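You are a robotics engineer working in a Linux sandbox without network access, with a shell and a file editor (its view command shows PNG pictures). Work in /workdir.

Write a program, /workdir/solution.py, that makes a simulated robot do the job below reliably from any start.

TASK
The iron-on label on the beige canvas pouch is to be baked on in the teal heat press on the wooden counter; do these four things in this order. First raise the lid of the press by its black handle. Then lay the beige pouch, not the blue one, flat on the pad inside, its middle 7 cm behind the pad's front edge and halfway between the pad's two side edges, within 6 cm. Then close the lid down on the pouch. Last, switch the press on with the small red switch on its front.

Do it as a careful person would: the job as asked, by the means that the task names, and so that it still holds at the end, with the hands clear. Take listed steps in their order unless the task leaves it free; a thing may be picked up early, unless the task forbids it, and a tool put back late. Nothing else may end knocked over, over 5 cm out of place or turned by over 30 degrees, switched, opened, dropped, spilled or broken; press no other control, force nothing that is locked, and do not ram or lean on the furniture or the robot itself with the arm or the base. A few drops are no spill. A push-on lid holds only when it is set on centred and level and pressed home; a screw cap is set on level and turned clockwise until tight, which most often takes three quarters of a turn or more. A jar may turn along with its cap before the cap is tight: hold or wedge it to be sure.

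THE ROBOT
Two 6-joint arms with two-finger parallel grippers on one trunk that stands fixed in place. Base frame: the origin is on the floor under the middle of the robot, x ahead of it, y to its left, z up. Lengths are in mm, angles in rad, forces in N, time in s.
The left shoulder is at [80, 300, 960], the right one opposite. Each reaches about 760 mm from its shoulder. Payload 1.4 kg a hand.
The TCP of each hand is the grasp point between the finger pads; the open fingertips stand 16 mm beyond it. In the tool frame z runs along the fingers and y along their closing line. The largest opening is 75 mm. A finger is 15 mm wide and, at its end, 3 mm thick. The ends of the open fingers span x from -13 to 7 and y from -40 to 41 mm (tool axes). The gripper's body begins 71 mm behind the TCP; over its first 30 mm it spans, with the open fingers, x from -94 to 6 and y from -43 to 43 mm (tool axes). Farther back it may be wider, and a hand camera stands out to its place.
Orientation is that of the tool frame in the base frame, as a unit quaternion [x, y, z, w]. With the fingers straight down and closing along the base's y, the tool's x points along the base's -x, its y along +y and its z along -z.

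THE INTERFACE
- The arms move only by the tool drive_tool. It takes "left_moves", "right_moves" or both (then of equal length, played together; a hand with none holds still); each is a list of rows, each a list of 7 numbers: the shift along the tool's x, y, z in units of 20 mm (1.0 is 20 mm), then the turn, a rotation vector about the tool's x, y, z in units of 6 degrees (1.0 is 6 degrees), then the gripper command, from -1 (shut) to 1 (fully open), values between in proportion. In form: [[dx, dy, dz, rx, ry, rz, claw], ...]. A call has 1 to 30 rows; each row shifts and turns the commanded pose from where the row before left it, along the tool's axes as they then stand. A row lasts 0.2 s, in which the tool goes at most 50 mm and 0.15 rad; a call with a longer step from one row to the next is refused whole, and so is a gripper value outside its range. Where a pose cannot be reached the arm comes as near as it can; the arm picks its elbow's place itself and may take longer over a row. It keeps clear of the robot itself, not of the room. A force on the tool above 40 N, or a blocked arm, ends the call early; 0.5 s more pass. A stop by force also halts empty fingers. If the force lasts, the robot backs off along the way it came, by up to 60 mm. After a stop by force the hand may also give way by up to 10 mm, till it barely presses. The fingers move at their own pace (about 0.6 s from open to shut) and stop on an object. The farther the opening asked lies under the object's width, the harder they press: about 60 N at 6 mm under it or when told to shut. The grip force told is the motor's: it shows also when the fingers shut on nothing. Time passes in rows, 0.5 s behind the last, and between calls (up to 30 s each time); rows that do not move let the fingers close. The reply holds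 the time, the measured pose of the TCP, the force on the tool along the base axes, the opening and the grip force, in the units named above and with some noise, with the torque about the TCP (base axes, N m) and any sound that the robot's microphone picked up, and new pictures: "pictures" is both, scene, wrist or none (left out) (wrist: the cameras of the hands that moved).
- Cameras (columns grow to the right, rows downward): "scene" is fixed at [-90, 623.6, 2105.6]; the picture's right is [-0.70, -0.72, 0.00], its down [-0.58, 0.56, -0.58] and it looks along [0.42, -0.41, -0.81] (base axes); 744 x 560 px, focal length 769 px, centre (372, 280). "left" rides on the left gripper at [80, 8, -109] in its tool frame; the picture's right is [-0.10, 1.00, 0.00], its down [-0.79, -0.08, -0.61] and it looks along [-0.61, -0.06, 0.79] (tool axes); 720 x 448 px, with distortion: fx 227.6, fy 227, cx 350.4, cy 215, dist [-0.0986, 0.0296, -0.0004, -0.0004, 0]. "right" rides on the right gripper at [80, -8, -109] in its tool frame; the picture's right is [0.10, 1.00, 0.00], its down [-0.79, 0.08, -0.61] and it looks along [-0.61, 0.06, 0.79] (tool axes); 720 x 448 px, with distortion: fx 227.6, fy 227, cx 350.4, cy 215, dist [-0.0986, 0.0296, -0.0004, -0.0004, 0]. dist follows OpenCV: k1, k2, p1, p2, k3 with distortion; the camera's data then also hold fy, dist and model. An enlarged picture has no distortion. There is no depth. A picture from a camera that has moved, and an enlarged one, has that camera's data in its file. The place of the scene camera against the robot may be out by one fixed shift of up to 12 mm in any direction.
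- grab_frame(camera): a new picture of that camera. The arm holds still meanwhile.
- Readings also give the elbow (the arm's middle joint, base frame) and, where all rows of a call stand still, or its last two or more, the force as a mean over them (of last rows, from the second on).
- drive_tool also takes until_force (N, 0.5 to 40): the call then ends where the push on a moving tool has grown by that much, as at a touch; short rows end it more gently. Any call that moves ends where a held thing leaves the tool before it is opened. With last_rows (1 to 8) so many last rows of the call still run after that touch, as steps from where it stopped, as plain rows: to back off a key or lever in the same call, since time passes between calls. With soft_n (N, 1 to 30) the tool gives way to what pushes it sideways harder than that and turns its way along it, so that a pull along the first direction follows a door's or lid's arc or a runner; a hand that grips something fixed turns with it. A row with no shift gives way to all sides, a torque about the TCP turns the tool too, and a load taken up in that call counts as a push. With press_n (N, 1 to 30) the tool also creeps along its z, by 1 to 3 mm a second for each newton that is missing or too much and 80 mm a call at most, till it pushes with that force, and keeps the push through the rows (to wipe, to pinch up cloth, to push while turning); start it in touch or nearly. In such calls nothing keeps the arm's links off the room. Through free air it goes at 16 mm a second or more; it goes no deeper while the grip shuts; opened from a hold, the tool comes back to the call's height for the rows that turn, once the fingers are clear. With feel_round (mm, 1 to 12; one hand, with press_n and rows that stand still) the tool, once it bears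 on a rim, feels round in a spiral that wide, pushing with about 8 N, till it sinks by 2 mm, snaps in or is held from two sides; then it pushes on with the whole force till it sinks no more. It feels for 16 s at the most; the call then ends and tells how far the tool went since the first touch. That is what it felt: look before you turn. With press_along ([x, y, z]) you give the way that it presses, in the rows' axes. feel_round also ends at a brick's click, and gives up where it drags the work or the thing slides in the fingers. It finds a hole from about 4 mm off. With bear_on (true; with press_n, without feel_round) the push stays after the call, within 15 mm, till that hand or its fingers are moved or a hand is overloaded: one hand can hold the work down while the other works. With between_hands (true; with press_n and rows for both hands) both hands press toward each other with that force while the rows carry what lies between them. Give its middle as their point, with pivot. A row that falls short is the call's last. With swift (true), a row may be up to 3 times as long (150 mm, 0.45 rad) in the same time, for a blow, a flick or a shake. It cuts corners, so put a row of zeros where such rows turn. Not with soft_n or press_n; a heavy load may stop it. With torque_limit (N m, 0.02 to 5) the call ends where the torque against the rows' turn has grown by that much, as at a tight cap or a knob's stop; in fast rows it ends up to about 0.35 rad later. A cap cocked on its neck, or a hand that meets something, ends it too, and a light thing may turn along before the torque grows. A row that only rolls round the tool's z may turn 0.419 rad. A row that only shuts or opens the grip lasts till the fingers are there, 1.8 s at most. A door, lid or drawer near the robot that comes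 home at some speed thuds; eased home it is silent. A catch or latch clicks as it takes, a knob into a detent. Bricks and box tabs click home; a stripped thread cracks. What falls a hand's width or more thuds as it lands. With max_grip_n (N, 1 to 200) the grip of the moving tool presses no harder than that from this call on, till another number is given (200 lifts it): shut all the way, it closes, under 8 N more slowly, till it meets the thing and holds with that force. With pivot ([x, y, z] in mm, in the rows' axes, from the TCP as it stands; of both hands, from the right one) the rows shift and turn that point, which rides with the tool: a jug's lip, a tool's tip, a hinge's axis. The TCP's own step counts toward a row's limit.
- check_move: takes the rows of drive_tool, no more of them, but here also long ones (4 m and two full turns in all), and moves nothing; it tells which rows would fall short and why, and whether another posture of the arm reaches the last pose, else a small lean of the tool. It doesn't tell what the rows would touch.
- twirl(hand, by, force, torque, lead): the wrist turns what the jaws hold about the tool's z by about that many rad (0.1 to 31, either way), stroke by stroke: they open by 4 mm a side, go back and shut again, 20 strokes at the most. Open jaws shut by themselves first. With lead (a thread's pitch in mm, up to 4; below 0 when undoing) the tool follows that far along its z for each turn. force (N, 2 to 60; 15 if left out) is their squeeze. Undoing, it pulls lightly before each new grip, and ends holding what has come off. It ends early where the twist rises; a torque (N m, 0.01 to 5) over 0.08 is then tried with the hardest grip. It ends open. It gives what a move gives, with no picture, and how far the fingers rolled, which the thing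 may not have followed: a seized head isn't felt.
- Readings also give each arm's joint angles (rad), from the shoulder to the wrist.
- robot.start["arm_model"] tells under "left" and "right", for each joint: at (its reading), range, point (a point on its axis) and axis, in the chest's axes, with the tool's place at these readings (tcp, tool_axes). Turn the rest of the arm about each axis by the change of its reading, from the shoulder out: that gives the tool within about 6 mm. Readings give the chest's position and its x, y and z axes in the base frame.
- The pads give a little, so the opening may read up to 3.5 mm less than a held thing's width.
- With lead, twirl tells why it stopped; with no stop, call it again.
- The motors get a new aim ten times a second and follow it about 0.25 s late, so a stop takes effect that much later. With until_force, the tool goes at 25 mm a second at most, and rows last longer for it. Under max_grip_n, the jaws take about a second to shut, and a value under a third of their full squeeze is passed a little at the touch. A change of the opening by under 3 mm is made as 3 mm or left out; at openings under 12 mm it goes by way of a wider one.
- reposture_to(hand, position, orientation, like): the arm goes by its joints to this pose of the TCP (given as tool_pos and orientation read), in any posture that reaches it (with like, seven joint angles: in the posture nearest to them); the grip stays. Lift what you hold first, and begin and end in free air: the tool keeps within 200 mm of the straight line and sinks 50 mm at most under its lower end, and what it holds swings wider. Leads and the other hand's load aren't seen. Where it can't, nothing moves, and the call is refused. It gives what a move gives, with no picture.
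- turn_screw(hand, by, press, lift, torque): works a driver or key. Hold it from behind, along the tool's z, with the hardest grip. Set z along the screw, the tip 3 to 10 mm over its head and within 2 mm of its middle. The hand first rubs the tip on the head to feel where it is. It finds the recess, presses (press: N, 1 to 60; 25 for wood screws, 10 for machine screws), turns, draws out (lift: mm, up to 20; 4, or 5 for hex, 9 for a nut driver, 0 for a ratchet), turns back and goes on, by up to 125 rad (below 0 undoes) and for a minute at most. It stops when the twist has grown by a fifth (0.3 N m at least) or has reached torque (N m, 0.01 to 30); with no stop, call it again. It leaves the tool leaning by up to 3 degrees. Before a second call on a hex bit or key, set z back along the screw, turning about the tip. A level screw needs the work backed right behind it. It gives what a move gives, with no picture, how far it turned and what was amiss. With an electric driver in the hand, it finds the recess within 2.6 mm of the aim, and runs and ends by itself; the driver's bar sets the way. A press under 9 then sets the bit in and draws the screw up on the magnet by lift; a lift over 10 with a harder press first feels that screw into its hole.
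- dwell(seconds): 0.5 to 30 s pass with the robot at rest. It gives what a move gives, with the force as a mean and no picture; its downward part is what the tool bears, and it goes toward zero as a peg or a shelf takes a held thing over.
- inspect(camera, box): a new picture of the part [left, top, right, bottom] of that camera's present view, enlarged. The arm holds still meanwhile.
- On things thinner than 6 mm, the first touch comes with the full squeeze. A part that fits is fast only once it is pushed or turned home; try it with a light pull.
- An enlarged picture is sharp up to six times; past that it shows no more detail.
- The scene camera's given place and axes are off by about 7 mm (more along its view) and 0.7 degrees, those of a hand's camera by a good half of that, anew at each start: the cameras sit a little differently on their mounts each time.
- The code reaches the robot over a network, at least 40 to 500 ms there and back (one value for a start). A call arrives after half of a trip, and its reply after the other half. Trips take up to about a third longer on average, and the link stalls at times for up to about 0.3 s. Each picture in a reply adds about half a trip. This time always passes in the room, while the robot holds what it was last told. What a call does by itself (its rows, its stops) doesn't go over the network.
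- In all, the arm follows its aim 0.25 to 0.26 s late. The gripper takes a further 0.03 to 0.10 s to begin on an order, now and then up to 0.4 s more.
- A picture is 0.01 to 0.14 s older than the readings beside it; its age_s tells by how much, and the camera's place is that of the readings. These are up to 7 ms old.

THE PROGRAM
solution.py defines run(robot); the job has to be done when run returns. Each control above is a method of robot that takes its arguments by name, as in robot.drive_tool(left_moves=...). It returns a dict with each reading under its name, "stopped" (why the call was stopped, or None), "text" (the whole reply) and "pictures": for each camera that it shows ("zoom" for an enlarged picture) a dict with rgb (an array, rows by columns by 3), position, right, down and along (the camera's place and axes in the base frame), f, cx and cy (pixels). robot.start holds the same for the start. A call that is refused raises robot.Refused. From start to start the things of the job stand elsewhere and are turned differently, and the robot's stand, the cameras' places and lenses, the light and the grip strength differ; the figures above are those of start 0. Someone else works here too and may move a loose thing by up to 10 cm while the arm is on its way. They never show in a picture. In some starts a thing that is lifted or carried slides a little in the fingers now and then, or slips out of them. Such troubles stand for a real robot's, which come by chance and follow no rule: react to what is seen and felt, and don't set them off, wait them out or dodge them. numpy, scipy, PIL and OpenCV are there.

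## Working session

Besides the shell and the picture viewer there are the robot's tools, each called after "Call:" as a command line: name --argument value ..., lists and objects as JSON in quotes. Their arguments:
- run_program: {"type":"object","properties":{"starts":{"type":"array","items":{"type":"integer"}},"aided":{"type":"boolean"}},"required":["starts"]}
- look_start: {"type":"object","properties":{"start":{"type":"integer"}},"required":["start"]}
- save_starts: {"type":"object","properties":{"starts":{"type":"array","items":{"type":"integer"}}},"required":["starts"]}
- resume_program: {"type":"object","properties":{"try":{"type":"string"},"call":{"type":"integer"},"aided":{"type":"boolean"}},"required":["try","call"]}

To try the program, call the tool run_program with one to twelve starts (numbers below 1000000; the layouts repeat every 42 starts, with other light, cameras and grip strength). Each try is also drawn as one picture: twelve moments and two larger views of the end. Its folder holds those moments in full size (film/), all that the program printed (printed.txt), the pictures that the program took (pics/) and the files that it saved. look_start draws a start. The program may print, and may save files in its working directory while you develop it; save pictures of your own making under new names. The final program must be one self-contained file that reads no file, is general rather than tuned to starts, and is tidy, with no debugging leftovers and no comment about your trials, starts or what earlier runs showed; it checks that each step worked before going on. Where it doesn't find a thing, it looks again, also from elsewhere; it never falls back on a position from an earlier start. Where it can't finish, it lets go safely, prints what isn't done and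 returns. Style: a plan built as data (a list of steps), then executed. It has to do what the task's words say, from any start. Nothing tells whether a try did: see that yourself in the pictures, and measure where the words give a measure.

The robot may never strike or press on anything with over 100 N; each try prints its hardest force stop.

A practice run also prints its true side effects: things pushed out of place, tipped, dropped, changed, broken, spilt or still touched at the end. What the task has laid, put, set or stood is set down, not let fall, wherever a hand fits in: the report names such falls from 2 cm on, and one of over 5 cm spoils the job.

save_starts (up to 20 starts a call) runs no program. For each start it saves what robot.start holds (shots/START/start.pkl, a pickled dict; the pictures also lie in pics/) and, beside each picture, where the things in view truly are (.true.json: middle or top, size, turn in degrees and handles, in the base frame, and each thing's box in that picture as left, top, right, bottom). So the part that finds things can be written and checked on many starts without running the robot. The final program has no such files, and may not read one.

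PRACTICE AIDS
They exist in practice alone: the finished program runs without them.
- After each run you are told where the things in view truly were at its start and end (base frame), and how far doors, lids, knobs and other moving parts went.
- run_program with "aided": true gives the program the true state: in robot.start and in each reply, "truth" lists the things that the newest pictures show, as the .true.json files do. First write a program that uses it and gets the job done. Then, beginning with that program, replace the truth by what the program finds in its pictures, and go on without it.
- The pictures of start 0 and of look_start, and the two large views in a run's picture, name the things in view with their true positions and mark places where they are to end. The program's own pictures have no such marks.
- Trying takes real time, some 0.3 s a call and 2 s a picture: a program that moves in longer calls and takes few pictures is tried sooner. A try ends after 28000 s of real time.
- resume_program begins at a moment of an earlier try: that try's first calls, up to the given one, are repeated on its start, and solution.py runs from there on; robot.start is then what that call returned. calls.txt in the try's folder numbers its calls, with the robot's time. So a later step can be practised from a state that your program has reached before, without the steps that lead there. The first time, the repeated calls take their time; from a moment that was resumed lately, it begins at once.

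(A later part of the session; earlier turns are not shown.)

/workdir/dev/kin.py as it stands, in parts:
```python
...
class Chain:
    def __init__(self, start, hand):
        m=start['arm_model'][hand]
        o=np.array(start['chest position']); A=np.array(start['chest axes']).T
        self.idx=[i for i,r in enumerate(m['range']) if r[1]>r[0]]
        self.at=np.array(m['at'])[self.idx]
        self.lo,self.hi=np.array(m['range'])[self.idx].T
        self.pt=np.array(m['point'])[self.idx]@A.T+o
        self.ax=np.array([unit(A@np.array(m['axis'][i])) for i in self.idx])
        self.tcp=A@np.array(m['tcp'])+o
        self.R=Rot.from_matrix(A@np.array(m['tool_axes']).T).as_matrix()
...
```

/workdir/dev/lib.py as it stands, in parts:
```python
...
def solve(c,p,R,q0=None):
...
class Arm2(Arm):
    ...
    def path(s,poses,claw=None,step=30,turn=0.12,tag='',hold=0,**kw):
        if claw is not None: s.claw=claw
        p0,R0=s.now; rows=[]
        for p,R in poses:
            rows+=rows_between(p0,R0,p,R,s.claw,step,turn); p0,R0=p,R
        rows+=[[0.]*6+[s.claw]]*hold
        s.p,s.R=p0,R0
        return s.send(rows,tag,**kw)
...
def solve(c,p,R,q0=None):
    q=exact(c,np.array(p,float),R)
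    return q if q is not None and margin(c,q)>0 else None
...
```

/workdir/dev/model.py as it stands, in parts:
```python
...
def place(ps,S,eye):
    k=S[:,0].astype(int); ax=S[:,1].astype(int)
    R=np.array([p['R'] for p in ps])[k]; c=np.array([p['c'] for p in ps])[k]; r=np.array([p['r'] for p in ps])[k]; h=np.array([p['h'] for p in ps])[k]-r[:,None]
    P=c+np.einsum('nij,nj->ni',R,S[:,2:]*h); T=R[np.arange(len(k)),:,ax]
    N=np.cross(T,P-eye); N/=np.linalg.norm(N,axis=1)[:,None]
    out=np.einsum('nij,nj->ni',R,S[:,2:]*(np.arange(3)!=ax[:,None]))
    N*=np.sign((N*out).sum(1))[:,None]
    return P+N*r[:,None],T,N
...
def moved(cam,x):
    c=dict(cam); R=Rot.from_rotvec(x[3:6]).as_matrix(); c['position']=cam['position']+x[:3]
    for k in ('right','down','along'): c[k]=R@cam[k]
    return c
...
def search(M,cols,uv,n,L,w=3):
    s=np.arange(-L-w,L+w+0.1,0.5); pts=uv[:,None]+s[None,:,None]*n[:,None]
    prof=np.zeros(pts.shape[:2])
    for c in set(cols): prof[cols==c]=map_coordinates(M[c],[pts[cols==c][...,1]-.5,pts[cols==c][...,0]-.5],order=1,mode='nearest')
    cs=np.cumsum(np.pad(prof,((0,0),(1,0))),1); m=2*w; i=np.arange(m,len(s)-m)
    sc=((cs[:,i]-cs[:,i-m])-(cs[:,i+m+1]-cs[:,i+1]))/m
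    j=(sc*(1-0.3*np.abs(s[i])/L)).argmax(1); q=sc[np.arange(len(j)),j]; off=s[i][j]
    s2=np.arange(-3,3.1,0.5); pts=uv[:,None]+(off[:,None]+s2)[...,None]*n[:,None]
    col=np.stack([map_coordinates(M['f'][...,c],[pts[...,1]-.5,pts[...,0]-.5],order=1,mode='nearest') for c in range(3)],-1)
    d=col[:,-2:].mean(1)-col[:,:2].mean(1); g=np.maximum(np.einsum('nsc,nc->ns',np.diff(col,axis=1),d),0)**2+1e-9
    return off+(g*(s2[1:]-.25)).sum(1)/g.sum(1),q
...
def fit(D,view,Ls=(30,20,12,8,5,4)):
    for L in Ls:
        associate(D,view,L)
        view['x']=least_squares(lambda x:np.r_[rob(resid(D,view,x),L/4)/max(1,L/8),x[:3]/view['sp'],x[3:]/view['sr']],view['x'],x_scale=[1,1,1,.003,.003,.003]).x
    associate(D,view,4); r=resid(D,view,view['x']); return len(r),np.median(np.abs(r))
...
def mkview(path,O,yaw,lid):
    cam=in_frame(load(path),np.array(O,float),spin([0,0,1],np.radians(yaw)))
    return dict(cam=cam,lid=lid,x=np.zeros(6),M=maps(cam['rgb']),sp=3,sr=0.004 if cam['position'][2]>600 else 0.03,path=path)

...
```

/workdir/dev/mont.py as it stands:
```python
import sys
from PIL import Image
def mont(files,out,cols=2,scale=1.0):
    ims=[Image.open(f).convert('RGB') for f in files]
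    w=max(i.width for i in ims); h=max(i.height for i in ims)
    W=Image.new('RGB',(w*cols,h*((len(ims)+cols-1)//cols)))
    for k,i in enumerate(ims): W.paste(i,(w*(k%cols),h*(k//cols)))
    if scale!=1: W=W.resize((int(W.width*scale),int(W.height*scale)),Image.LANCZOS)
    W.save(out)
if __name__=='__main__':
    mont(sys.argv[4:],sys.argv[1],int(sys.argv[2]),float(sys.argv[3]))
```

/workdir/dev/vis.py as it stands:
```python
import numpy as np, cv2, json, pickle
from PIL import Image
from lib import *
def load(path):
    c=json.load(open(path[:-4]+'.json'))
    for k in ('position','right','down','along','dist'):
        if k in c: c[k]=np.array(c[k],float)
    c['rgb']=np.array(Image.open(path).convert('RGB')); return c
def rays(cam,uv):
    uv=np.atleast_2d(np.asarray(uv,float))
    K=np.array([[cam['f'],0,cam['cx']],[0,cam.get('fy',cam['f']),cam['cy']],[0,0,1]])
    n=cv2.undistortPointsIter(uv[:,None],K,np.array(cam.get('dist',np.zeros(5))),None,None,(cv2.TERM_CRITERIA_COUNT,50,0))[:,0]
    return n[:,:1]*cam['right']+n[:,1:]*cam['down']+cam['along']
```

View /workdir/pics/a.png

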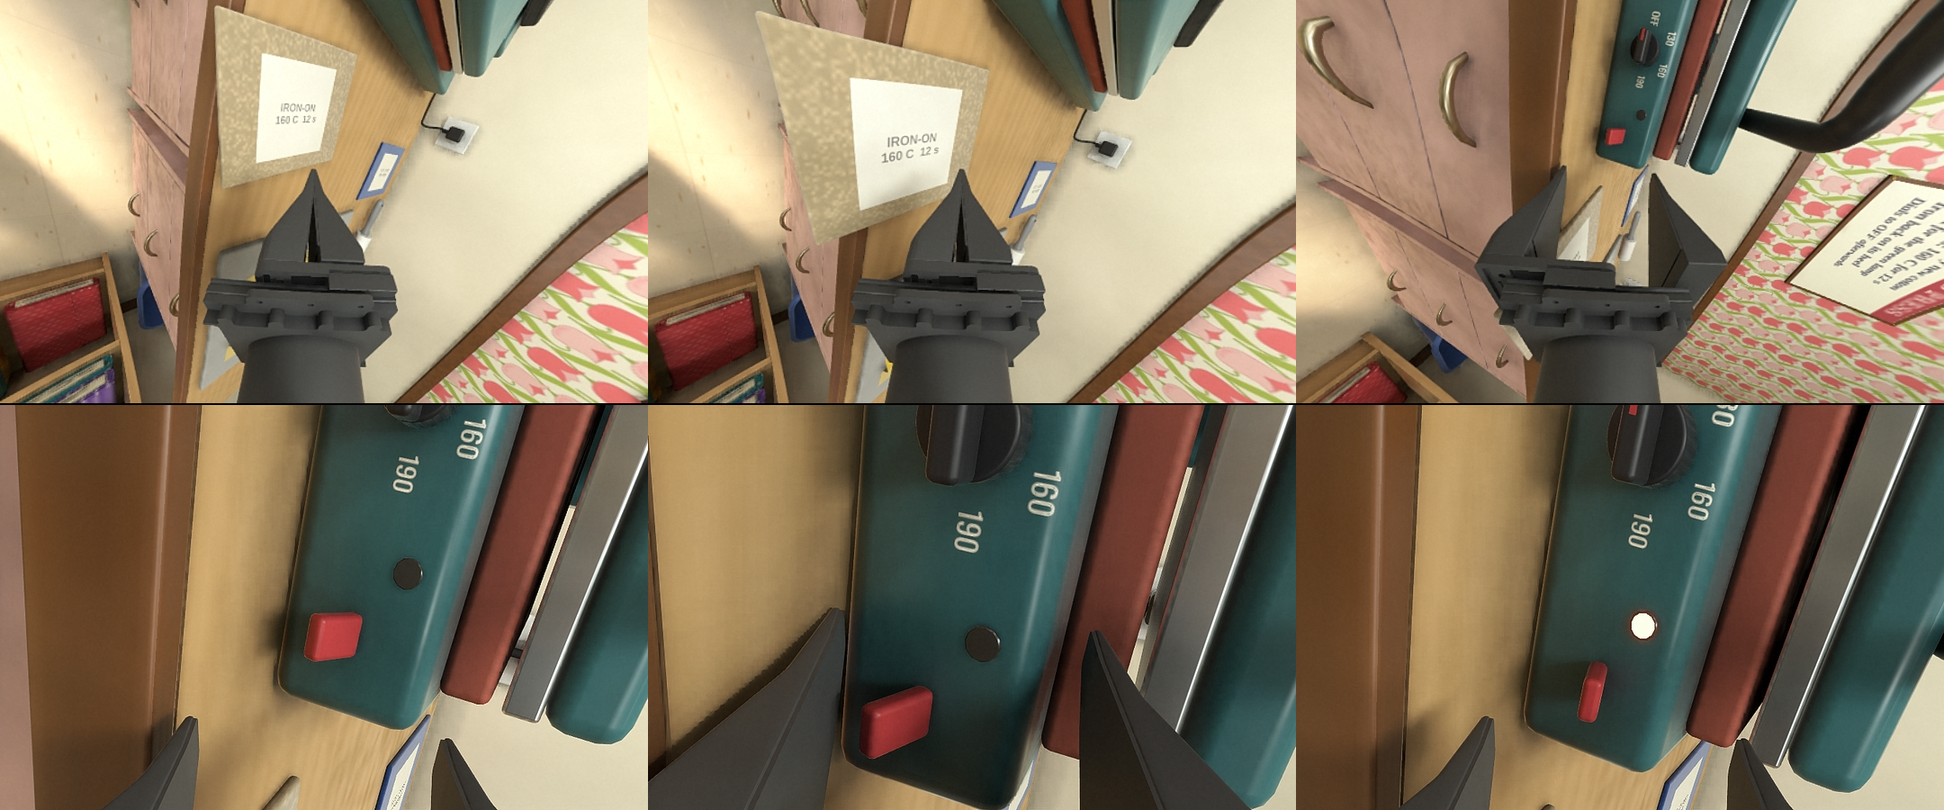

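```bash
cd /workdir/dev; cat > t4.py <<'E'
from model import *
import glob
D,C=pickle.load(open('calib.pkl','rb'))
for n,hand in (('012_right',0),('014_right',0),('017_right',0),('026_right',0),('002_right',0),('010_right',0)):
    best=None
    for rx in (-.06,0,.06):
      for ry in (-.06,0,.06):
        v=mkview(f'../runs/008_start0/pics/{n}.png',[550,200,850],0,0); v['x'][3:5]=rx,ry; v['sp']=6
        r=fit(D,v,(15,10,6,4))
        if best is None or r[0]>best[0][0]: best=(r,v)
    r,v=best; c=v['cam']; m=moved(c,v['x'])
    d=c['along']*135
    print(n,r,v['x'][:3],np.degrees(v['x'][3:]),'tcp err',v['x'][:3]+np.cross(v['x'][3:],d))
# mount variation
for h in ('left','right'):
    ims=[np.array(Image.open(f).convert('L'),np.float32) for f in sorted(glob.glob(f'../shots/*/pics/000_{h}.png'))]
    m=np.mean([i<0.62*np.median(i) for i in ims],0)
    Image.fromarray((m*255).astype(np.uint8)).crop((160,140,560,448)).resize((800,616)).save(f'/tmp/{h}.png')
E
python3 t4.py; python3 mont.py ../pics/a.png 2 1 /tmp/left.png /tmp/right.png
```

```text
012_right (126, np.float64(0.3315790639696106)) [  6.6   -3.82 -14.09] [-3.1   3.01  0.1 ] tcp err [  5.22  -5.14 -16.78]
014_right (122, np.float64(0.2725142239052955)) [  5.22   0.89 -10.94] [-2.88  3.56 -0.06] tcp err [  3.45  -0.6  -15.03]
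017_right (113, np.float64(0.21928980818287772)) [  4.79   0.59 -10.77] [-2.68  3.6   0.25] tcp err [  3.31  -0.18 -15.61]
026_right (88, np.float64(0.28736301065170516)) [  7.21  -2.52 -17.19] [-3.3   2.52 -0.11] tcp err [  5.81  -4.41 -18.6 ]
002_right (40, np.float64(0.22786196861975958)) [ 5.24 -3.32 -4.39] [-0.44  4.26 -0.36] tcp err [  0.36  -4.49 -12.2 ]
010_right (36, np.float64(0.06583354775041461)) [ 5.   -0.53 -3.74] [-1.19  4.08 -0.64] tcp err [ -0.06  -3.09 -10.55]
```

View /workdir/pics/a.png

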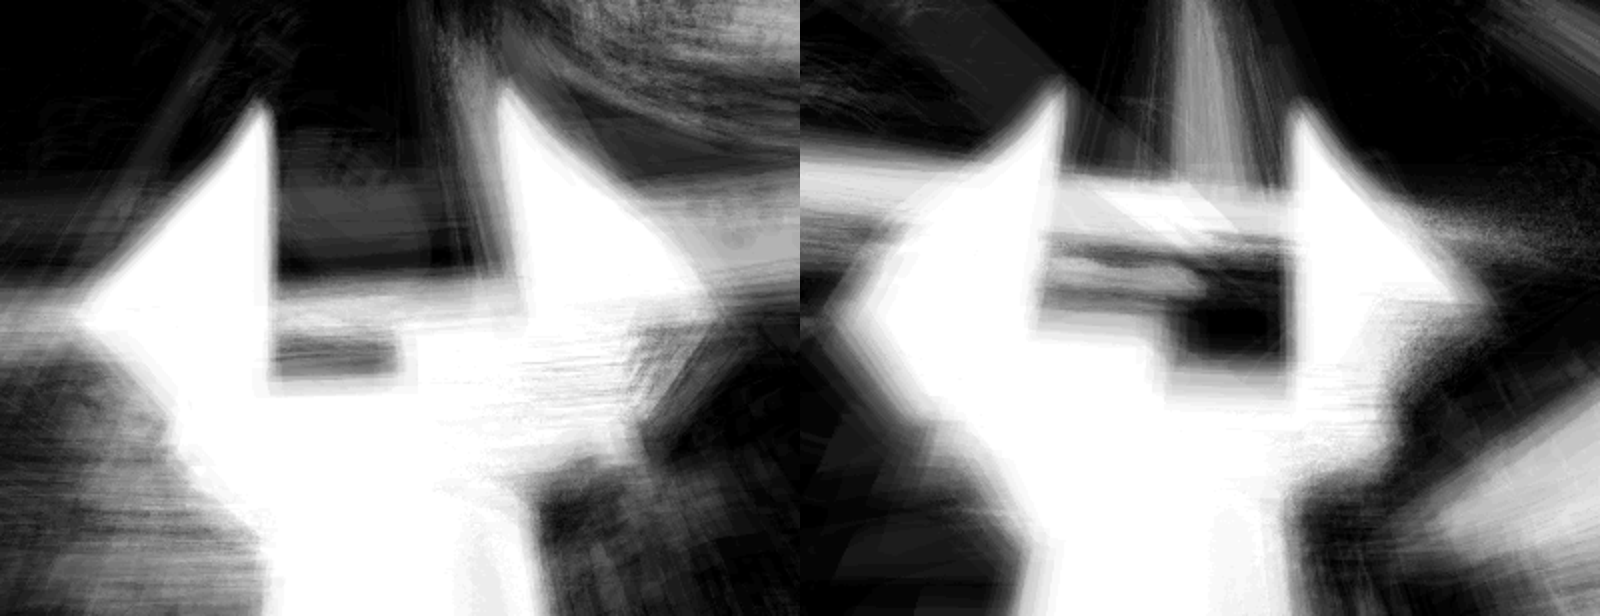

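```bash
cd /workdir/dev; cat > part1.py <<'E'
"""Bake the iron-on label onto the beige pouch in the heat press.

The job is the list PLAN at the end of this file: raise the lid, lay the pouch on the pad, close
the lid, switch on. Every step is repeated until a picture shows that it is done.

Places are given in the press's frame, in mm: u runs from its front to its back, v to the left and
w up, from the middle of its front edge on the counter. The scene camera finds that frame. The
arms' readings are some degrees and millimetres off, so before each touch the hand's own camera is
matched to a model of the press and the pouch, which tells where the hand truly is.
"""
import itertools
from collections import namedtuple

import cv2
import numpy as np
from scipy.ndimage import map_coordinates
from scipy.spatial.transform import Rotation

U, V, W = np.eye(3)

# The press, the counter and the pouch (mm, degrees).
HINGE = np.array([360.0, 0.0, 130.0])
BAR = np.array([-30.0, 0.0, 170.0])
BAR_WIDTH = 19.0
PAD_FRONT, PAD_BACK, PAD_HALF_WIDTH, PAD_TOP = 30.0, 280.0, 140.0, 75.0
SWITCH_PIVOT = np.array([0.0, -120.0, 28.0])
SWITCH_ON = 40.0
TRIM_WIDTH = 12.0
POUCH_HALF = np.array([90.0, 75.0, 3.0])
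LABEL_HALF = 52.5

# The job.
GOAL = np.array([PAD_FRONT + 70.0, 0.0])
LID_AIM, LID_OPEN, LID_SHUT = 54.0, 47.0, 0.8

# The gripper (mm).
FINGER_TIP = 16.0
FULL_OPENING = 75.0


class Trouble(Exception):
    """The job cannot go on."""


# ---------------------------------------------------------------------------------- geometry

def unit(vector):
    return np.asarray(vector, float) / np.linalg.norm(vector)


def turn(axis, angle):
    """The matrix of a turn by angle (rad) about a unit axis."""
    x, y, z = axis
    skew = np.array([[0, -z, y], [z, 0, -x], [-y, x, 0]])
    return np.eye(3) + np.sin(angle) * skew + (1 - np.cos(angle)) * skew @ skew


def angle_about(axis, a, b):
    """The turn about a unit axis that brings vector a over vector b."""
    return np.arctan2(axis @ np.cross(a, b), a @ b - (a @ axis) * (b @ axis))


def rotation_vector(matrix):
    return Rotation.from_matrix(matrix).as_rotvec()


def tool_axes(pitch, yaw, side, across=None):
    """Fingers pitched down and yawed left (degrees), closing up and down or square to `across`.

    The hand's camera is on the left for side 1 and on the right for side -1.
    """
    z = turn(W, np.radians(yaw)) @ turn(V, np.radians(pitch)) @ U
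    y = side * unit(np.cross(z, np.cross(W, z) if across is None else across))
    return np.column_stack([np.cross(y, z), y, z])


def between(start, end, step, step_angle):
    """Poses along the straight way from one pose (left out) to another."""
    (p0, r0), (p1, r1) = start, end
    spin = rotation_vector(r0.T @ r1)
    count = int(max(np.linalg.norm(p1 - p0) / step, np.linalg.norm(spin) / step_angle)) + 1
    shares = np.arange(1, count + 1) / count
    turns = Rotation.from_rotvec(shares[:, None] * spin).as_matrix()
    return [(p0 + share * (p1 - p0), r0 @ part) for share, part in zip(shares, turns)]


# ------------------------------------------------------------------------------------- model

Box = namedtuple("Box", "name tone centre axes half rounding")
POUCH_KEYS = ("pouch_u", "pouch_v", "pouch_w", "pouch_yaw")


def bar_at(lid):
    return HINGE + turn(V, np.radians(lid)) @ (BAR - HINGE)


def pouch_pose(state):
    return (np.array([state["pouch_u"], state["pouch_v"], state["pouch_w"]]),
            turn(W, np.radians(state["pouch_yaw"])))


def without_pouch(state):
    return {key: value for key, value in state.items() if key not in POUCH_KEYS}


def model(state):
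    """The press, and the pouch if its place is known, as boxes with rounded edges.

    The state holds the angles of lid and switch, the u of the counter's edge and the pouch's pose.
    """
    def box(name, tone, low, high, rounding, axes=np.eye(3), pivot=HINGE):
        low, high = np.array(low, float), np.array(high, float)
        centre = pivot + axes @ ((low + high) / 2 - pivot)
        return Box(name, tone, centre, axes, (high - low) / 2, rounding)

    lid = turn(V, np.radians(state["lid"]))
    lever = turn(V, np.radians(state["switch"] - SWITCH_ON / 2))
    boxes = [
        box("base", "teal", (0, -150, 0), (410, 150, 56), 9),
        box("pad", "red", (PAD_FRONT, -PAD_HALF_WIDTH, 56), (PAD_BACK, PAD_HALF_WIDTH, PAD_TOP), 1.5),
        box("post", "teal", (336, -60, 48), (410, 60, 121), 9),
        box("dial", None, (-20, -65, 17), (0, -35, 47), 3),
        box("switch", "red", (-22, -127, 25), (0, -113, 31), 1.5, lever, SWITCH_PIVOT),
        box("platen", None, (30, -140, 81), (280, 140, 97), 1, lid),
        box("lid", "teal", (29, -141, 93), (281, 141, 125), 10, lid),
        box("beam", None, (150, -30, 125), (370, 30, 143), 3, lid),
        box("bar", "black", (-39.5, -90, 160.5), (-20.5, 90, 179.5), 9.4, lid),
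    ]
    root = np.array([60.0, 0.0, 123.0])
    slope = turn(V, angle_about(V, U, root - BAR))
    for v in (-100, 100):
        centre = HINGE + lid @ ((root + BAR) / 2 + v * V - HINGE)
        boxes.append(Box("leg", "black", centre, lid @ slope, np.array([48, 9.5, 9.5]), 9.4))
    if "pouch_u" in state:
        centre, axes = pouch_pose(state)
        boxes.append(Box("pouch", "canvas", centre, axes, POUCH_HALF, 0.5))
        boxes.append(Box("label", "label", centre + 3.1 * W, axes,
                         np.array([LABEL_HALF, LABEL_HALF, 0.1]), 0.0))
    boxes.append(box("trim", "trim", (state["edge"], -600, -0.1), (state["edge"] + TRIM_WIDTH, 170, 0), 0))
    return boxes


def stacked(boxes):
    return Box(*(np.array(column) for column in zip(*boxes)))


def gripper_hulls(opening):
    """Corner points, in tool axes, of the two fingers, the gripper's body and its motor."""
    outline = [(7, 16, 3), (-13, 16, 3), (8, -12, 13), (-25, -12, 13), (-50, -32, 20),
               (8, -58, 30), (-40, -58, 30), (-92, -45, 25), (-92, -58, 30)]
    fingers = [np.array([(x, side * (opening / 2 + y), z) for x, z, thick in outline for y in (0, thick)])
               for side in (-1, 1)]
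    body = np.array(list(itertools.product((6, -44, -94), (-43, 0, 43), (-60, -101))), float)
    motor = np.array(list(itertools.product((-14, -74), (-30, 30), (-101, -135))), float)
    return fingers + [body, motor]


# ------------------------------------------------------------------------------------ vision

TONES = ("teal", "red", "black", "trim", "canvas", "label")
CAMERA_KEYS = ("shift_u", "shift_v", "shift_w", "turn_u", "turn_v", "turn_w")
Match = namedtuple("Match", "state names good")


class View:
    """A picture and the pose in the press's frame that its camera is believed to have.

    A fit corrects that pose by a shift (mm) and a turn (degrees) about `pivot`.
    """

    def __init__(self, picture, eye, axes, pivot=None):
        self.picture, self.eye, self.axes = picture, eye, axes
        self.pivot = eye if pivot is None else pivot
        self.rgb = cv2.GaussianBlur(picture["rgb"].astype(np.float32), (0, 0), 0.7)
        self.open = np.pad(np.ones(np.subtract(self.rgb.shape[:2], 6), np.uint8), 3)
        red, green, blue = self.rgb.transpose(2, 0, 1) + 5
        total = red + green + blue
        grey = 1.5 - 10 * np.ptp(self.rgb, axis=2) / total
        self.tones = np.stack([
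            np.clip((green - red) / total / 0.14 + 0.1, 0, 1) * np.clip(2.6 - 20 * (blue - green) / total, 0, 1),
            np.clip(((red - 2 * green + blue) / total - 0.08) / 0.12, 0, 1),
            np.clip((380 - total) / 150, 0, 1) * np.clip(grey, 0, 1),
            -1.5 * np.log(total),
            np.minimum(np.log(green / red) + 0.3 * np.log(blue / green), 0.05) / 0.15,
            (np.log(blue) - 0.5 * np.log(red)) / 0.25,
        ])

    def hide(self, points):
        """Leave out the part of the picture that a convex thing covers."""
        pixels, _ = self.project(points)
        hull = cv2.convexHull(np.clip(pixels, -5000, 5000).astype(np.int32))
        cv2.fillConvexPoly(self.open, hull, 0)
        cv2.polylines(self.open, [hull], True, 0, 12)

    def pose(self, correction):
        """Place and axes of the camera after a correction, or after each of a stack of them."""
        spin = Rotation.from_rotvec(np.radians(correction[..., 3:])).as_matrix()
        return self.pivot + correction[..., :3] + spin @ (self.eye - self.pivot), spin @ self.axes

    def project(self, points, correction=np.zeros(6)):
        """The pixels of points, and whether each lies in the open part of the picture."""
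        eye, axes = self.pose(correction)
        local = (points - eye[..., None, :]) @ axes
        flat = local[..., :2] / np.maximum(local[..., 2:], 1.0)
        square = (flat ** 2).sum(-1, keepdims=True)
        k1, k2 = self.picture.get("dist", (0, 0))[:2]
        focal = [self.picture["f"], self.picture.get("fy", self.picture["f"])]
        bounded = np.minimum(square, 5)
        pixels = flat * (1 + k1 * bounded + k2 * bounded ** 2) * focal + [self.picture["cx"], self.picture["cy"]]
        return pixels, (local[..., 2] > 10) & (self.open[self.index(pixels)] > 0)

    def index(self, pixels):
        rows, columns = self.open.shape
        return (np.clip(pixels[..., 1], 0, rows - 1).astype(int),
                np.clip(pixels[..., 0], 0, columns - 1).astype(int))

    def sample(self, image, pixels):
        return map_coordinates(image, [pixels[..., 1] - 0.5, pixels[..., 0] - 0.5], order=1, mode="nearest")


def correction_in(state):
    return np.array([state.get(key, 0.0) for key in CAMERA_KEYS])


class Outline:
    """Points on the model's contours that a camera can see, each with the tone on its inner side."""

    def __init__(self, view, state, spacing=10.0):
        self.view = view
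        self.eye = view.pose(correction_in(state))[0]
        boxes = model(state)
        rows = []
        for number, box in enumerate(boxes):
            seen_from = (self.eye - box.centre) @ box.axes
            for along, *signs in itertools.product(range(3), (-1, 1), (-1, 1)):
                others = [(along + 1) % 3, (along + 2) % 3]
                facing = signs * seen_from[others] > box.half[others]
                length = box.half[along] - box.rounding
                outer_trim = box.name == "trim" and (along != 1 or signs[1] < 0)
                if box.tone and facing[0] != facing[1] and length > 1 and not outer_trim:
                    count = max(3, int(2 * length / spacing))
                    spots = np.zeros((count, 3))
                    spots[:, others] = signs
                    spots[:, along] = 0.95 * ((np.arange(count) + 0.5) / count * 2 - 1)
                    rows += [(number, along, *spot) for spot in spots]
        self.rows = np.array(rows)
        self.rows = self.rows[self.stands_out(stacked(boxes), state)]
        owners = self.rows[:, 0].astype(int)
        self.names = np.array([box.name for box in boxes])[owners]
        self.tones = np.array([TONES.index(boxes[owner].tone) for owner in owners], int)
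        self.points, outward, along = self.place(state)
        correction = correction_in(state)
        self.pixels, self.inside = view.project(self.points, correction)
        tangent = view.project(self.points + along, correction)[0] - self.pixels
        normal = tangent[:, ::-1] * [1, -1] / (np.linalg.norm(tangent, axis=1, keepdims=True) + 1e-9)
        away = view.project(self.points + outward, correction)[0] - self.pixels
        self.normals = normal * np.sign((normal * away).sum(1, keepdims=True))

    def place(self, state):
        """The contour points for a state, with their outward and lengthwise directions."""
        boxes = stacked(model(state))
        owner, along = self.rows[:, :2].astype(int).T
        axes, rounding, spots = boxes.axes[owner], boxes.rounding[owner, None], self.rows[:, 2:]
        core = boxes.centre[owner] + np.einsum("nij,nj->ni", axes, spots * (boxes.half[owner] - rounding))
        lengthwise = axes[np.arange(len(owner)), :, along]
        corner = np.einsum("nij,nj->ni", axes, spots * (np.arange(3) != along[:, None]))
        outward = np.cross(lengthwise, core - self.eye)
        outward /= np.linalg.norm(outward, axis=1, keepdims=True)
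        outward *= np.sign((outward * corner).sum(1, keepdims=True))
        return core + rounding * outward, outward, lengthwise

    def stands_out(self, boxes, state):
        """Which points are neither covered nor seen against a box of their own tone."""
        points, outward, _ = self.place(state)
        owner = self.rows[:, 0].astype(int)
        rays = points + 0.3 * outward - self.eye
        start = np.einsum("bi,bij->bj", self.eye - boxes.centre, boxes.axes)
        way = np.einsum("ni,bij->nbj", rays, boxes.axes) + 1e-9
        half = np.maximum(boxes.half - 1 - 0.2 * boxes.rounding[:, None], 0)
        low, high = (-half - start) / way, (half - start) / way
        enter, leave = np.minimum(low, high).max(2), np.maximum(low, high).min(2)
        enter[(enter >= leave) | (enter < 0)] = np.inf
        enter[np.arange(len(owner)), owner] = np.inf
        nearest = enter.min(1)
        alike = np.isfinite(nearest) & (boxes.tone[enter.argmin(1)] == boxes.tone[owner])
        return (nearest > 1 - 3 / np.linalg.norm(rays, axis=1)) & ~alike

    def agreement(self, corrections, reach):
        """For each correction of the camera, how well the tones change across the contours."""
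        pixels, inside = self.view.project(self.points, corrections)
        total = 0
        for share in (0.4, 1.0):
            inner, outer = (self.view.tones[(self.tones, *self.view.index(pixels + sign * share * reach * self.normals))]
                            for sign in (-1, 1))
            total = total + np.clip(inner - outer, -0.5, 1)
        return (total * inside).sum(-1) / 2

    def search(self, reach):
        """The picture's edge within reach (pixels) of each point, and whether there is one."""
        offsets = np.arange(-reach - 3, reach + 3.1, 0.5)
        lines = self.pixels[:, None] + offsets[:, None] * self.normals[:, None]
        profile = np.zeros(lines.shape[:2])
        for tone in set(self.tones):
            profile[self.tones == tone] = self.view.sample(self.view.tones[tone], lines[self.tones == tone])
        kernel = np.r_[np.ones(6), 0, -np.ones(6)] / 6
        drop = np.lib.stride_tricks.sliding_window_view(profile, len(kernel), axis=1) @ kernel
        drop *= self.view.open[self.view.index(lines[:, 6:-6])]
        best = (np.minimum(drop, 0.7 + 0.3 * drop) * (1 - 0.3 * np.abs(offsets[6:-6]) / reach)).argmax(1)
        found = self.inside & (drop[np.arange(len(best)), best] > 0.3)
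        fine = offsets[6:-6][best, None] + np.arange(-3, 3.1, 0.5)
        lines = self.pixels[:, None] + fine[..., None] * self.normals[:, None]
        colours = np.stack([self.view.sample(self.view.rgb[..., k], lines) for k in range(3)], -1)
        change = np.einsum("nsc,nc->ns", np.diff(colours, axis=1), colours[:, -1] - colours[:, 0])
        weight = np.maximum(change, 0) ** 2 + 1e-9
        return (weight * (fine[:, 1:] - 0.25)).sum(1) / weight.sum(1), found


def refine(view, state, prior, spread, reaches):
    """Move the values named in spread until the model's contours lie on the picture's edges.

    Each is held to its value in prior by its spread, a standard deviation.
    """
    keys = list(spread)
    sigma = np.array([spread[key] for key in keys])
    mean = np.array([prior.get(key, 0.0) for key in keys])
    state = {**dict.fromkeys(keys, 0.0), **state}
    for reach in reaches:
        outline = Outline(view, state)
        offsets, found = outline.search(reach)

        def displacement(key):
            trial = {**state, key: state[key] + 0.05}
            points = outline.points if key in CAMERA_KEYS else outline.place(trial)[0]
            pixels = view.project(points, correction_in(trial))[0]
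            return ((pixels - outline.pixels) * outline.normals).sum(1)[found] / 0.05

        slopes = np.column_stack([displacement(key) for key in keys])
        values, offsets = np.array([state[key] for key in keys]), offsets[found]
        step = np.zeros(len(keys))
        for scale in (1, 0.6, 0.4, 0.25, 0.25):
            weight = 1 / (1 + ((offsets - slopes @ step) / (scale * reach)) ** 2) / max(1.5, reach / 3) ** 2
            step = np.linalg.solve(slopes.T * weight @ slopes + np.diag(sigma ** -2.0),
                                   slopes.T * weight @ offsets + (mean - values) / sigma ** 2)
        state.update(zip(keys, values + step))
    outline = Outline(view, state)
    offsets, found = outline.search(4)
    return Match(state, outline.names[outline.inside], (found & (np.abs(offsets) < 1.8))[outline.inside])


def camera_spread(shift, angle):
    return dict(zip(CAMERA_KEYS, [shift] * 3 + [angle] * 3))


def register(view, state, spread):
    """Fit a camera that may be far off: draw corrections, breed the best, refine the leaders."""
    sigma = np.array([spread[key] for key in CAMERA_KEYS])
    outline = Outline(view, state, spacing=20.0)
    random = np.random.default_rng(0)
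    drawn = random.normal(size=(2500, 6)) * sigma
    for reach, scatter in ((16, 0.3), (10, 0.15), (6, 0.0)):
        score = outline.agreement(drawn, reach) - 0.7 * ((drawn / sigma) ** 2).sum(1)
        leaders = drawn[np.argsort(-score)[:30]]
        drawn = np.repeat(leaders, 50, axis=0) + random.normal(size=(1500, 6)) * sigma * scatter
    matches = [refine(view, {**state, **dict(zip(CAMERA_KEYS, start))}, state, spread, (14, 10, 7, 5, 4))
               for start in [np.zeros(6), *leaders[:12:3]]]
    return max(matches, key=lambda match: merit(match, sigma))


def merit(match, sigma):
    return match.good.sum() - 0.3 * (~match.good).sum() - ((correction_in(match.state) / sigma) ** 2).sum()


def scan(view, state, key, values):
    """Of the given values for one entry of the state, the one that suits the picture best."""
    return max(values, key=lambda value: Outline(view, {**state, key: value}).agreement(correction_in(state), 4))


def find_press(picture):
    """The origin and axes of the press's frame from a scene picture, or None."""
    eye, axes = picture["position"], np.column_stack([picture[key] for key in ("right", "down", "along")])
    view = View(picture, eye, axes)
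    state = {"lid": 0.0, "switch": 0.0, "edge": -70.0}
    teal = cv2.morphologyEx((view.tones[0] > 0.6).astype(np.uint8), cv2.MORPH_CLOSE, np.ones((9, 9)))
    _, _, stats, centres = cv2.connectedComponentsWithStats(teal)
    shifts = np.array([(u, v, 0, 0, 0, 0) for u in range(-45, 46, 15) for v in range(-45, 46, 15)], float)
    guesses = []
    for column, row in centres[1:][np.argsort(-stats[1:, cv2.CC_STAT_AREA])[:3]]:
        ray = axes @ [(column - picture["cx"]) / picture["f"], (row - picture["cy"]) / picture["f"], 1]
        for height in (750, 850, 950):
            middle = eye + ray * (height + 90 - eye[2]) / ray[2]
            if ray[2] > 0 or np.linalg.norm(middle[:2]) > 1300:
                continue
            for yaw in np.arctan2(middle[1], middle[0]) + np.radians(np.arange(-84, 85, 6)):
                frame = turn(W, yaw)
                origin = middle - frame @ (190, 0, 90)
                view.eye = view.pivot = (eye - origin) @ frame
                view.axes = frame.T @ axes
                score = Outline(view, state, spacing=20.0).agreement(shifts, 8)
                guesses.append((score.max(), view.eye + shifts[score.argmax(), :3], view.axes))
    best = None
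    for _, view.eye, view.axes in sorted(guesses, key=lambda guess: -guess[0])[:5]:
        view.pivot = np.array([190.0, 0.0, 90.0])
        spread = {**camera_spread(50, 0.7), "turn_w": 6}
        match = refine(view, state, state, spread, (14, 10, 7, 5, 4, 3))
        if best is None or match.good.sum() > best[0].good.sum():
            best = match, *view.pose(correction_in(match.state))
    if best is None or best[0].good.sum() < 90:
        return None
    _, local_eye, local_axes = best
    frame = axes @ local_axes.T
    middle = eye + frame @ (view.pivot - local_eye)
    frame = turn(W, np.arctan2(frame[1, 0], frame[0, 0]))
    return middle - frame @ view.pivot, frame, local_eye, local_axes


def label_spots(view, state, level, u_range, v_range):
    """Where, on a level surface, a pale square lies within a warmer rim: (score, u, v, yaw).

    The other pouch's label lies within a bluer rim and so does not count.
    """
    cell = 4.0
    us, vs = np.arange(*u_range, cell), np.arange(*v_range, cell)
    grid = np.stack(np.meshgrid(us, vs, [level], indexing="ij"), -1).reshape(-1, 3)
    pixels, inside = view.project(grid, correction_in(state))
    red, green, blue = (view.sample(view.rgb[..., k], pixels).reshape(len(us), -1) + 5 for k in range(3))
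    usable = (inside.reshape(red.shape) & (red > 75) & (green < 1.12 * red) & (green > 0.62 * red)
              & (blue < 1.25 * red)).astype(np.float32)
    paleness = np.log(blue) - 0.75 * np.log(red)

    def moments(kernel):
        share, first, second = (cv2.filter2D(usable * paleness ** power, -1, kernel / kernel.sum(),
                                             borderType=cv2.BORDER_CONSTANT) for power in range(3))
        mean = first / np.maximum(share, 1e-3)
        return share, mean, np.sqrt(np.maximum(second / np.maximum(share, 1e-3) - mean ** 2, 0))

    a, b = np.mgrid[-27:28, -27:28] * cell
    scores, yaws = [], np.arange(0, 90, 7.5)
    for cos, sin in zip(np.cos(np.radians(yaws)), np.sin(np.radians(yaws))):
        distance = np.maximum(np.abs(a * cos + b * sin), np.abs(b * cos - a * sin))
        inner = moments((distance < LABEL_HALF - 5).astype(np.float32))
        rim = moments(((distance > LABEL_HALF + 5) & (distance < POUCH_HALF[1] - 2)).astype(np.float32))
        seen = np.minimum(inner[0], rim[0])
        scores.append((seen > 0.35) * seen ** 0.5 * (inner[1] - rim[1]) / (inner[2] + rim[2] + 0.08))
    scores = np.array(scores)
    spots = []
    for _ in range(3):
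        k, i, j = np.unravel_index(scores.argmax(), scores.shape)
        if scores[k, i, j] > 0.5:
            spots.append((scores[k, i, j], us[i], vs[j], yaws[k]))
        scores[:, max(i - 15, 0):i + 16, max(j - 15, 0):j + 16] = 0
    return spots


def find_pouch(view, state, spread):
    """A match with the beige pouch on the counter or on the pad, or None."""
    state = without_pouch(state)
    surfaces = [(0.0, (state["edge"] - 80, 520), (-800, 200))]
    if state["lid"] > 20:
        surfaces.append((PAD_TOP, (PAD_FRONT - 90, PAD_BACK + 20), (-220, 220)))
    spots = [(*spot, level) for level, *ranges in surfaces
             for spot in label_spots(view, state, level + 2 * POUCH_HALF[2], *ranges)]
    for _, u, v, yaw, level in sorted(spots, reverse=True):
        matches = []
        for quarter in (0, 90):
            guess = {**state, **dict(zip(POUCH_KEYS, (u, v, level + POUCH_HALF[2], yaw + quarter)))}
            prior = {key: value for key, value in guess.items() if key not in CAMERA_KEYS}
            free = {**spread, "pouch_u": 40, "pouch_v": 40, "pouch_yaw": 15}
            matches.append(refine(view, guess, prior, free, (12, 9, 7, 5, 4)))
        match = max(matches, key=lambda match: match.good[match.names == "pouch"].sum())
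        label, rim = match.good[match.names == "label"], match.good[match.names == "pouch"]
        if label.sum() >= max(16, 0.6 * len(label)) and rim.sum() >= max(12, 0.35 * len(rim)):
            return match
    return None
E
cat > dbg.py <<'E'
import numpy as np, cv2
from PIL import Image
def overlay(M,view,state):
    o=M.Outline(view,state); off,found=o.search(4); im=view.picture['rgb'].copy()
    im[view.open==0]=(im[view.open==0]*0.6+[0,0,60]).astype(np.uint8)
    for p,i,g in zip(o.pixels,o.inside,found&(np.abs(off)<1.8)):
        if i: cv2.circle(im,tuple(np.round((p-.5)*8).astype(int).tolist()),10,(0,255,0) if g else (255,0,255),-1,cv2.LINE_AA,3)
    return Image.fromarray(im)
E
cat > t5.py <<'E'
import part1 as M, pickle, json, glob, os, time, sys, numpy as np
from dbg import overlay
np.set_printoptions(precision=1,suppress=True,linewidth=200)
ids=[int(a) for a in sys.argv[1:]] or sorted(int(os.path.basename(d)) for d in glob.glob('../shots/*'))
for i in ids:
    s=pickle.load(open(f'../shots/{i}/start.pkl','rb')); d={}
    for c in ('left','right','scene'):
        for x in json.load(open(f'../shots/{i}/pics/000_{c}.true.json'))['things']: d[x['name']]=x
    l=d['heat press lid']; v=M.unit(l['axis']); u=np.array([v[1],-v[0],0]); O=np.array(l['handles'][0])+30*u-170*M.W; A=np.column_stack([u,v,M.W])
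    t=time.time(); r=M.find_press(s['pictures']['scene'])
    if r is None: print(i,'NO PRESS'); continue
    o,F,eye,axes=r; view=M.View(s['pictures']['scene'],eye,axes); st={'lid':0.,'switch':0.,'edge':-70.}
    t1=time.time()-t
    e=M.scan(view,st,'edge',np.arange(-160,-20,2.)); m0=M.refine(view,dict(st,edge=e),dict(st,edge=e),{'edge':5},(4,3))
    m=M.find_pouch(view,st,{})
    p=d['canvas pouch']; tp=(np.array(p['centre'])-O)@A; ty=p['yaw']-np.degrees(np.arctan2(u[1],u[0]))
    print(i,'dO',o-O,'yaw %.1f'%np.degrees(M.rotation_vector(F@A.T)[2]),'n',m0.good.sum(),len(m0.good),'edge %.1f'%m0.state['edge'],'pouch',m and (M.pouch_pose(m.state)[0]-tp, round((m.state['pouch_yaw']-ty+90)%180-90,1), int(m.good[m.names=='label'].sum()),int(m.good[m.names=='pouch'].sum())),'t %.1f %.1f'%(t1,time.time()-t))
    overlay(M,view,(m or m0).state).save(f'/tmp/s{i}.png')
E
OMP_NUM_THREADS=1 python3 t5.py 2>&1 | sed 's/np.float64//; s/array//'
```

```text
/workdir/dev/part1.py:443: RuntimeWarning: invalid value encountered in sqrt
  scores.append((seen > 0.35) * seen ** 0.5 * (inner[1] - rim[1]) / (inner[2] + rim[2] + 0.08))
0 dO [16.2 13.2  0.9] yaw -0.9 n 237 369 edge -70.5 pouch None t 1.3 1.8
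1 dO [  0.6 -11.8   2.2] yaw -0.8 n 277 386 edge -70.2 pouch None t 1.4 1.9
2 dO [-11.2   9.3  11.7] yaw -0.0 n 274 326 edge -70.2 pouch None t 1.2 1.6
3 dO [  5.5 -12.5  -2.1] yaw -0.6 n 297 369 edge -70.2 pouch None t 0.9 1.3
4 dO [-23.4   1.7   8.3] yaw 0.7 n 262 349 edge -70.1 pouch None t 1.1 1.5
5 dO [5.9 7.2 8.9] yaw -0.3 n 261 372 edge -70.3 pouch None t 0.9 1.3
6 dO [16.3  9.8 11.4] yaw -0.8 n 268 329 edge -70.1 pouch None t 1.1 1.5
7 dO [ -4.4  -9.3 -12.6] yaw 0.0 n 256 314 edge -70.2 pouch None t 1.2 1.6
8 dO [-10.4  -4.8   7.9] yaw 0.1 n 298 388 edge -70.0 pouch None t 1.2 1.6
9 dO [6.5 0.9 4.9] yaw 0.2 n 288 366 edge -70.1 pouch None t 1.0 1.4
10 dO [-17.1   5.5   9.1] yaw 0.1 n 262 349 edge -70.0 pouch None t 0.9 1.3
11 dO [11.2 -0.6 -6.2] yaw -0.4 n 265 371 edge -70.4 pouch None t 0.9 1.3
12 dO [19.5  5.6  5.4] yaw -0.3 n 293 382 edge -70.0 pouch None t 0.7 1.1
13 dO [  0.3  -8.8 -25.2] yaw -0.9 n 297 386 edge -70.0 pouch None t 1.1 1.5
14 dO [10.9 -6.2  0.6] yaw -0.3 n 304 368 edge -70.0 pouch None t 1.1 1.5
15 dO [  7.5 -13.   -7.7] yaw -0.8 n 216 391 edge -70.1 pouch None t 1.3 1.7
16 dO [15.2  9.3  8.3] yaw -0.9 n 288 386 edge -69.8 pouch None t 0.7 1.1
17 dO [12.2 11.7 14.7] yaw -0.8 n 262 370 edge -70.2 pouch None t 0.9 1.2
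18 dO [-4.7 -5.1  5.3] yaw 0.7 n 264 361 edge -70.1 pouch None t 1.1 1.5
19 dO [5.7 5.5 9.3] yaw -0.5 n 277 383 edge -70.1 pouch None t 0.9 1.2
20 dO [ 2.6 -1.4  2. ] yaw -0.2 n 306 368 edge -70.2 pouch None t 0.8 1.2
21 dO [ 9.5 10.2  4.5] yaw 0.5 n 280 320 edge -70.1 pouch None t 1.0 1.4
22 dO [-11.6   7.8   9.7] yaw -0.4 n 288 371 edge -70.0 pouch None t 1.1 1.4
23 dO [-3.7 -4.2 -6.5] yaw -0.1 n 271 331 edge -70.2 pouch None t 1.1 1.4
24 dO [-5.7 -7.  -0.5] yaw -0.1 n 237 324 edge -69.9 pouch None t 1.2 1.6
25 dO [20.5 -3.5  4. ] yaw -1.0 n 265 357 edge -70.1 pouch None t 1.0 1.4
26 dO [-0.2 -3.9  9.1] yaw 0.1 n 253 303 edge -69.9 pouch None t 1.1 1.5
27 dO [-14.   -4.6  -5.5] yaw 0.3 n 261 371 edge -70.1 pouch None t 0.6 0.9
28 dO [-4.8  4.1  3.7] yaw -0.1 n 278 351 edge -70.2 pouch None t 1.0 1.4
29 dO [-9.5 -2.3 11.2] yaw 0.0 n 282 322 edge -70.2 pouch None t 1.0 1.4
30 dO [-9.7 -8.2 -3.4] yaw -0.0 n 283 342 edge -70.1 pouch None t 0.9 1.2
31 dO [ -0.1 -12.1   3.7] yaw 0.0 n 276 341 edge -70.2 pouch None t 0.7 1.0
32 dO [-5.   3.7  0.3] yaw -0.2 n 277 320 edge -70.2 pouch None t 0.7 1.1
33 dO [ 3.  -2.7  5.3] yaw 0.0 n 306 381 edge -70.3 pouch None t 0.8 1.2
34 dO [14.1 -2.   5.2] yaw 0.4 n 297 368 edge -70.0 pouch None t 0.6 1.0
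35 dO [3.1 4.6 8.9] yaw -0.7 n 251 383 edge -70.2 pouch None t 1.1 1.5
36 dO [ 5.1 -8.6 -3.9] yaw -0.1 n 281 325 edge -70.0 pouch None t 0.9 1.3
37 dO [ -1.2   2.7 -10.9] yaw -0.4 n 229 376 edge -70.1 pouch None t 1.2 1.6
38 dO [ 0.8 -6.7  3.8] yaw -0.4 n 272 339 edge -70.0 pouch None t 1.0 1.4
39 dO [-1.3 -0.8  5.2] yaw -0.7 n 286 352 edge -70.0 pouch None t 1.1 1.5
40 dO [-20.7   7.6 -10.9] yaw 0.4 n 255 325 edge -70.3 pouch None t 1.0 1.4
41 dO [12.8 13.5  6.1] yaw -0.3 n 293 372 edge -69.8 pouch None t 1.1 1.5
42 dO [  0.5 -14.2   8.9] yaw -0.3 n 280 386 edge -70.1 pouch None t 0.6 1.0
50 dO [-0.3 -5.   1.1] yaw 0.1 n 293 380 edge -70.2 pouch None t 0.8 1.2
```

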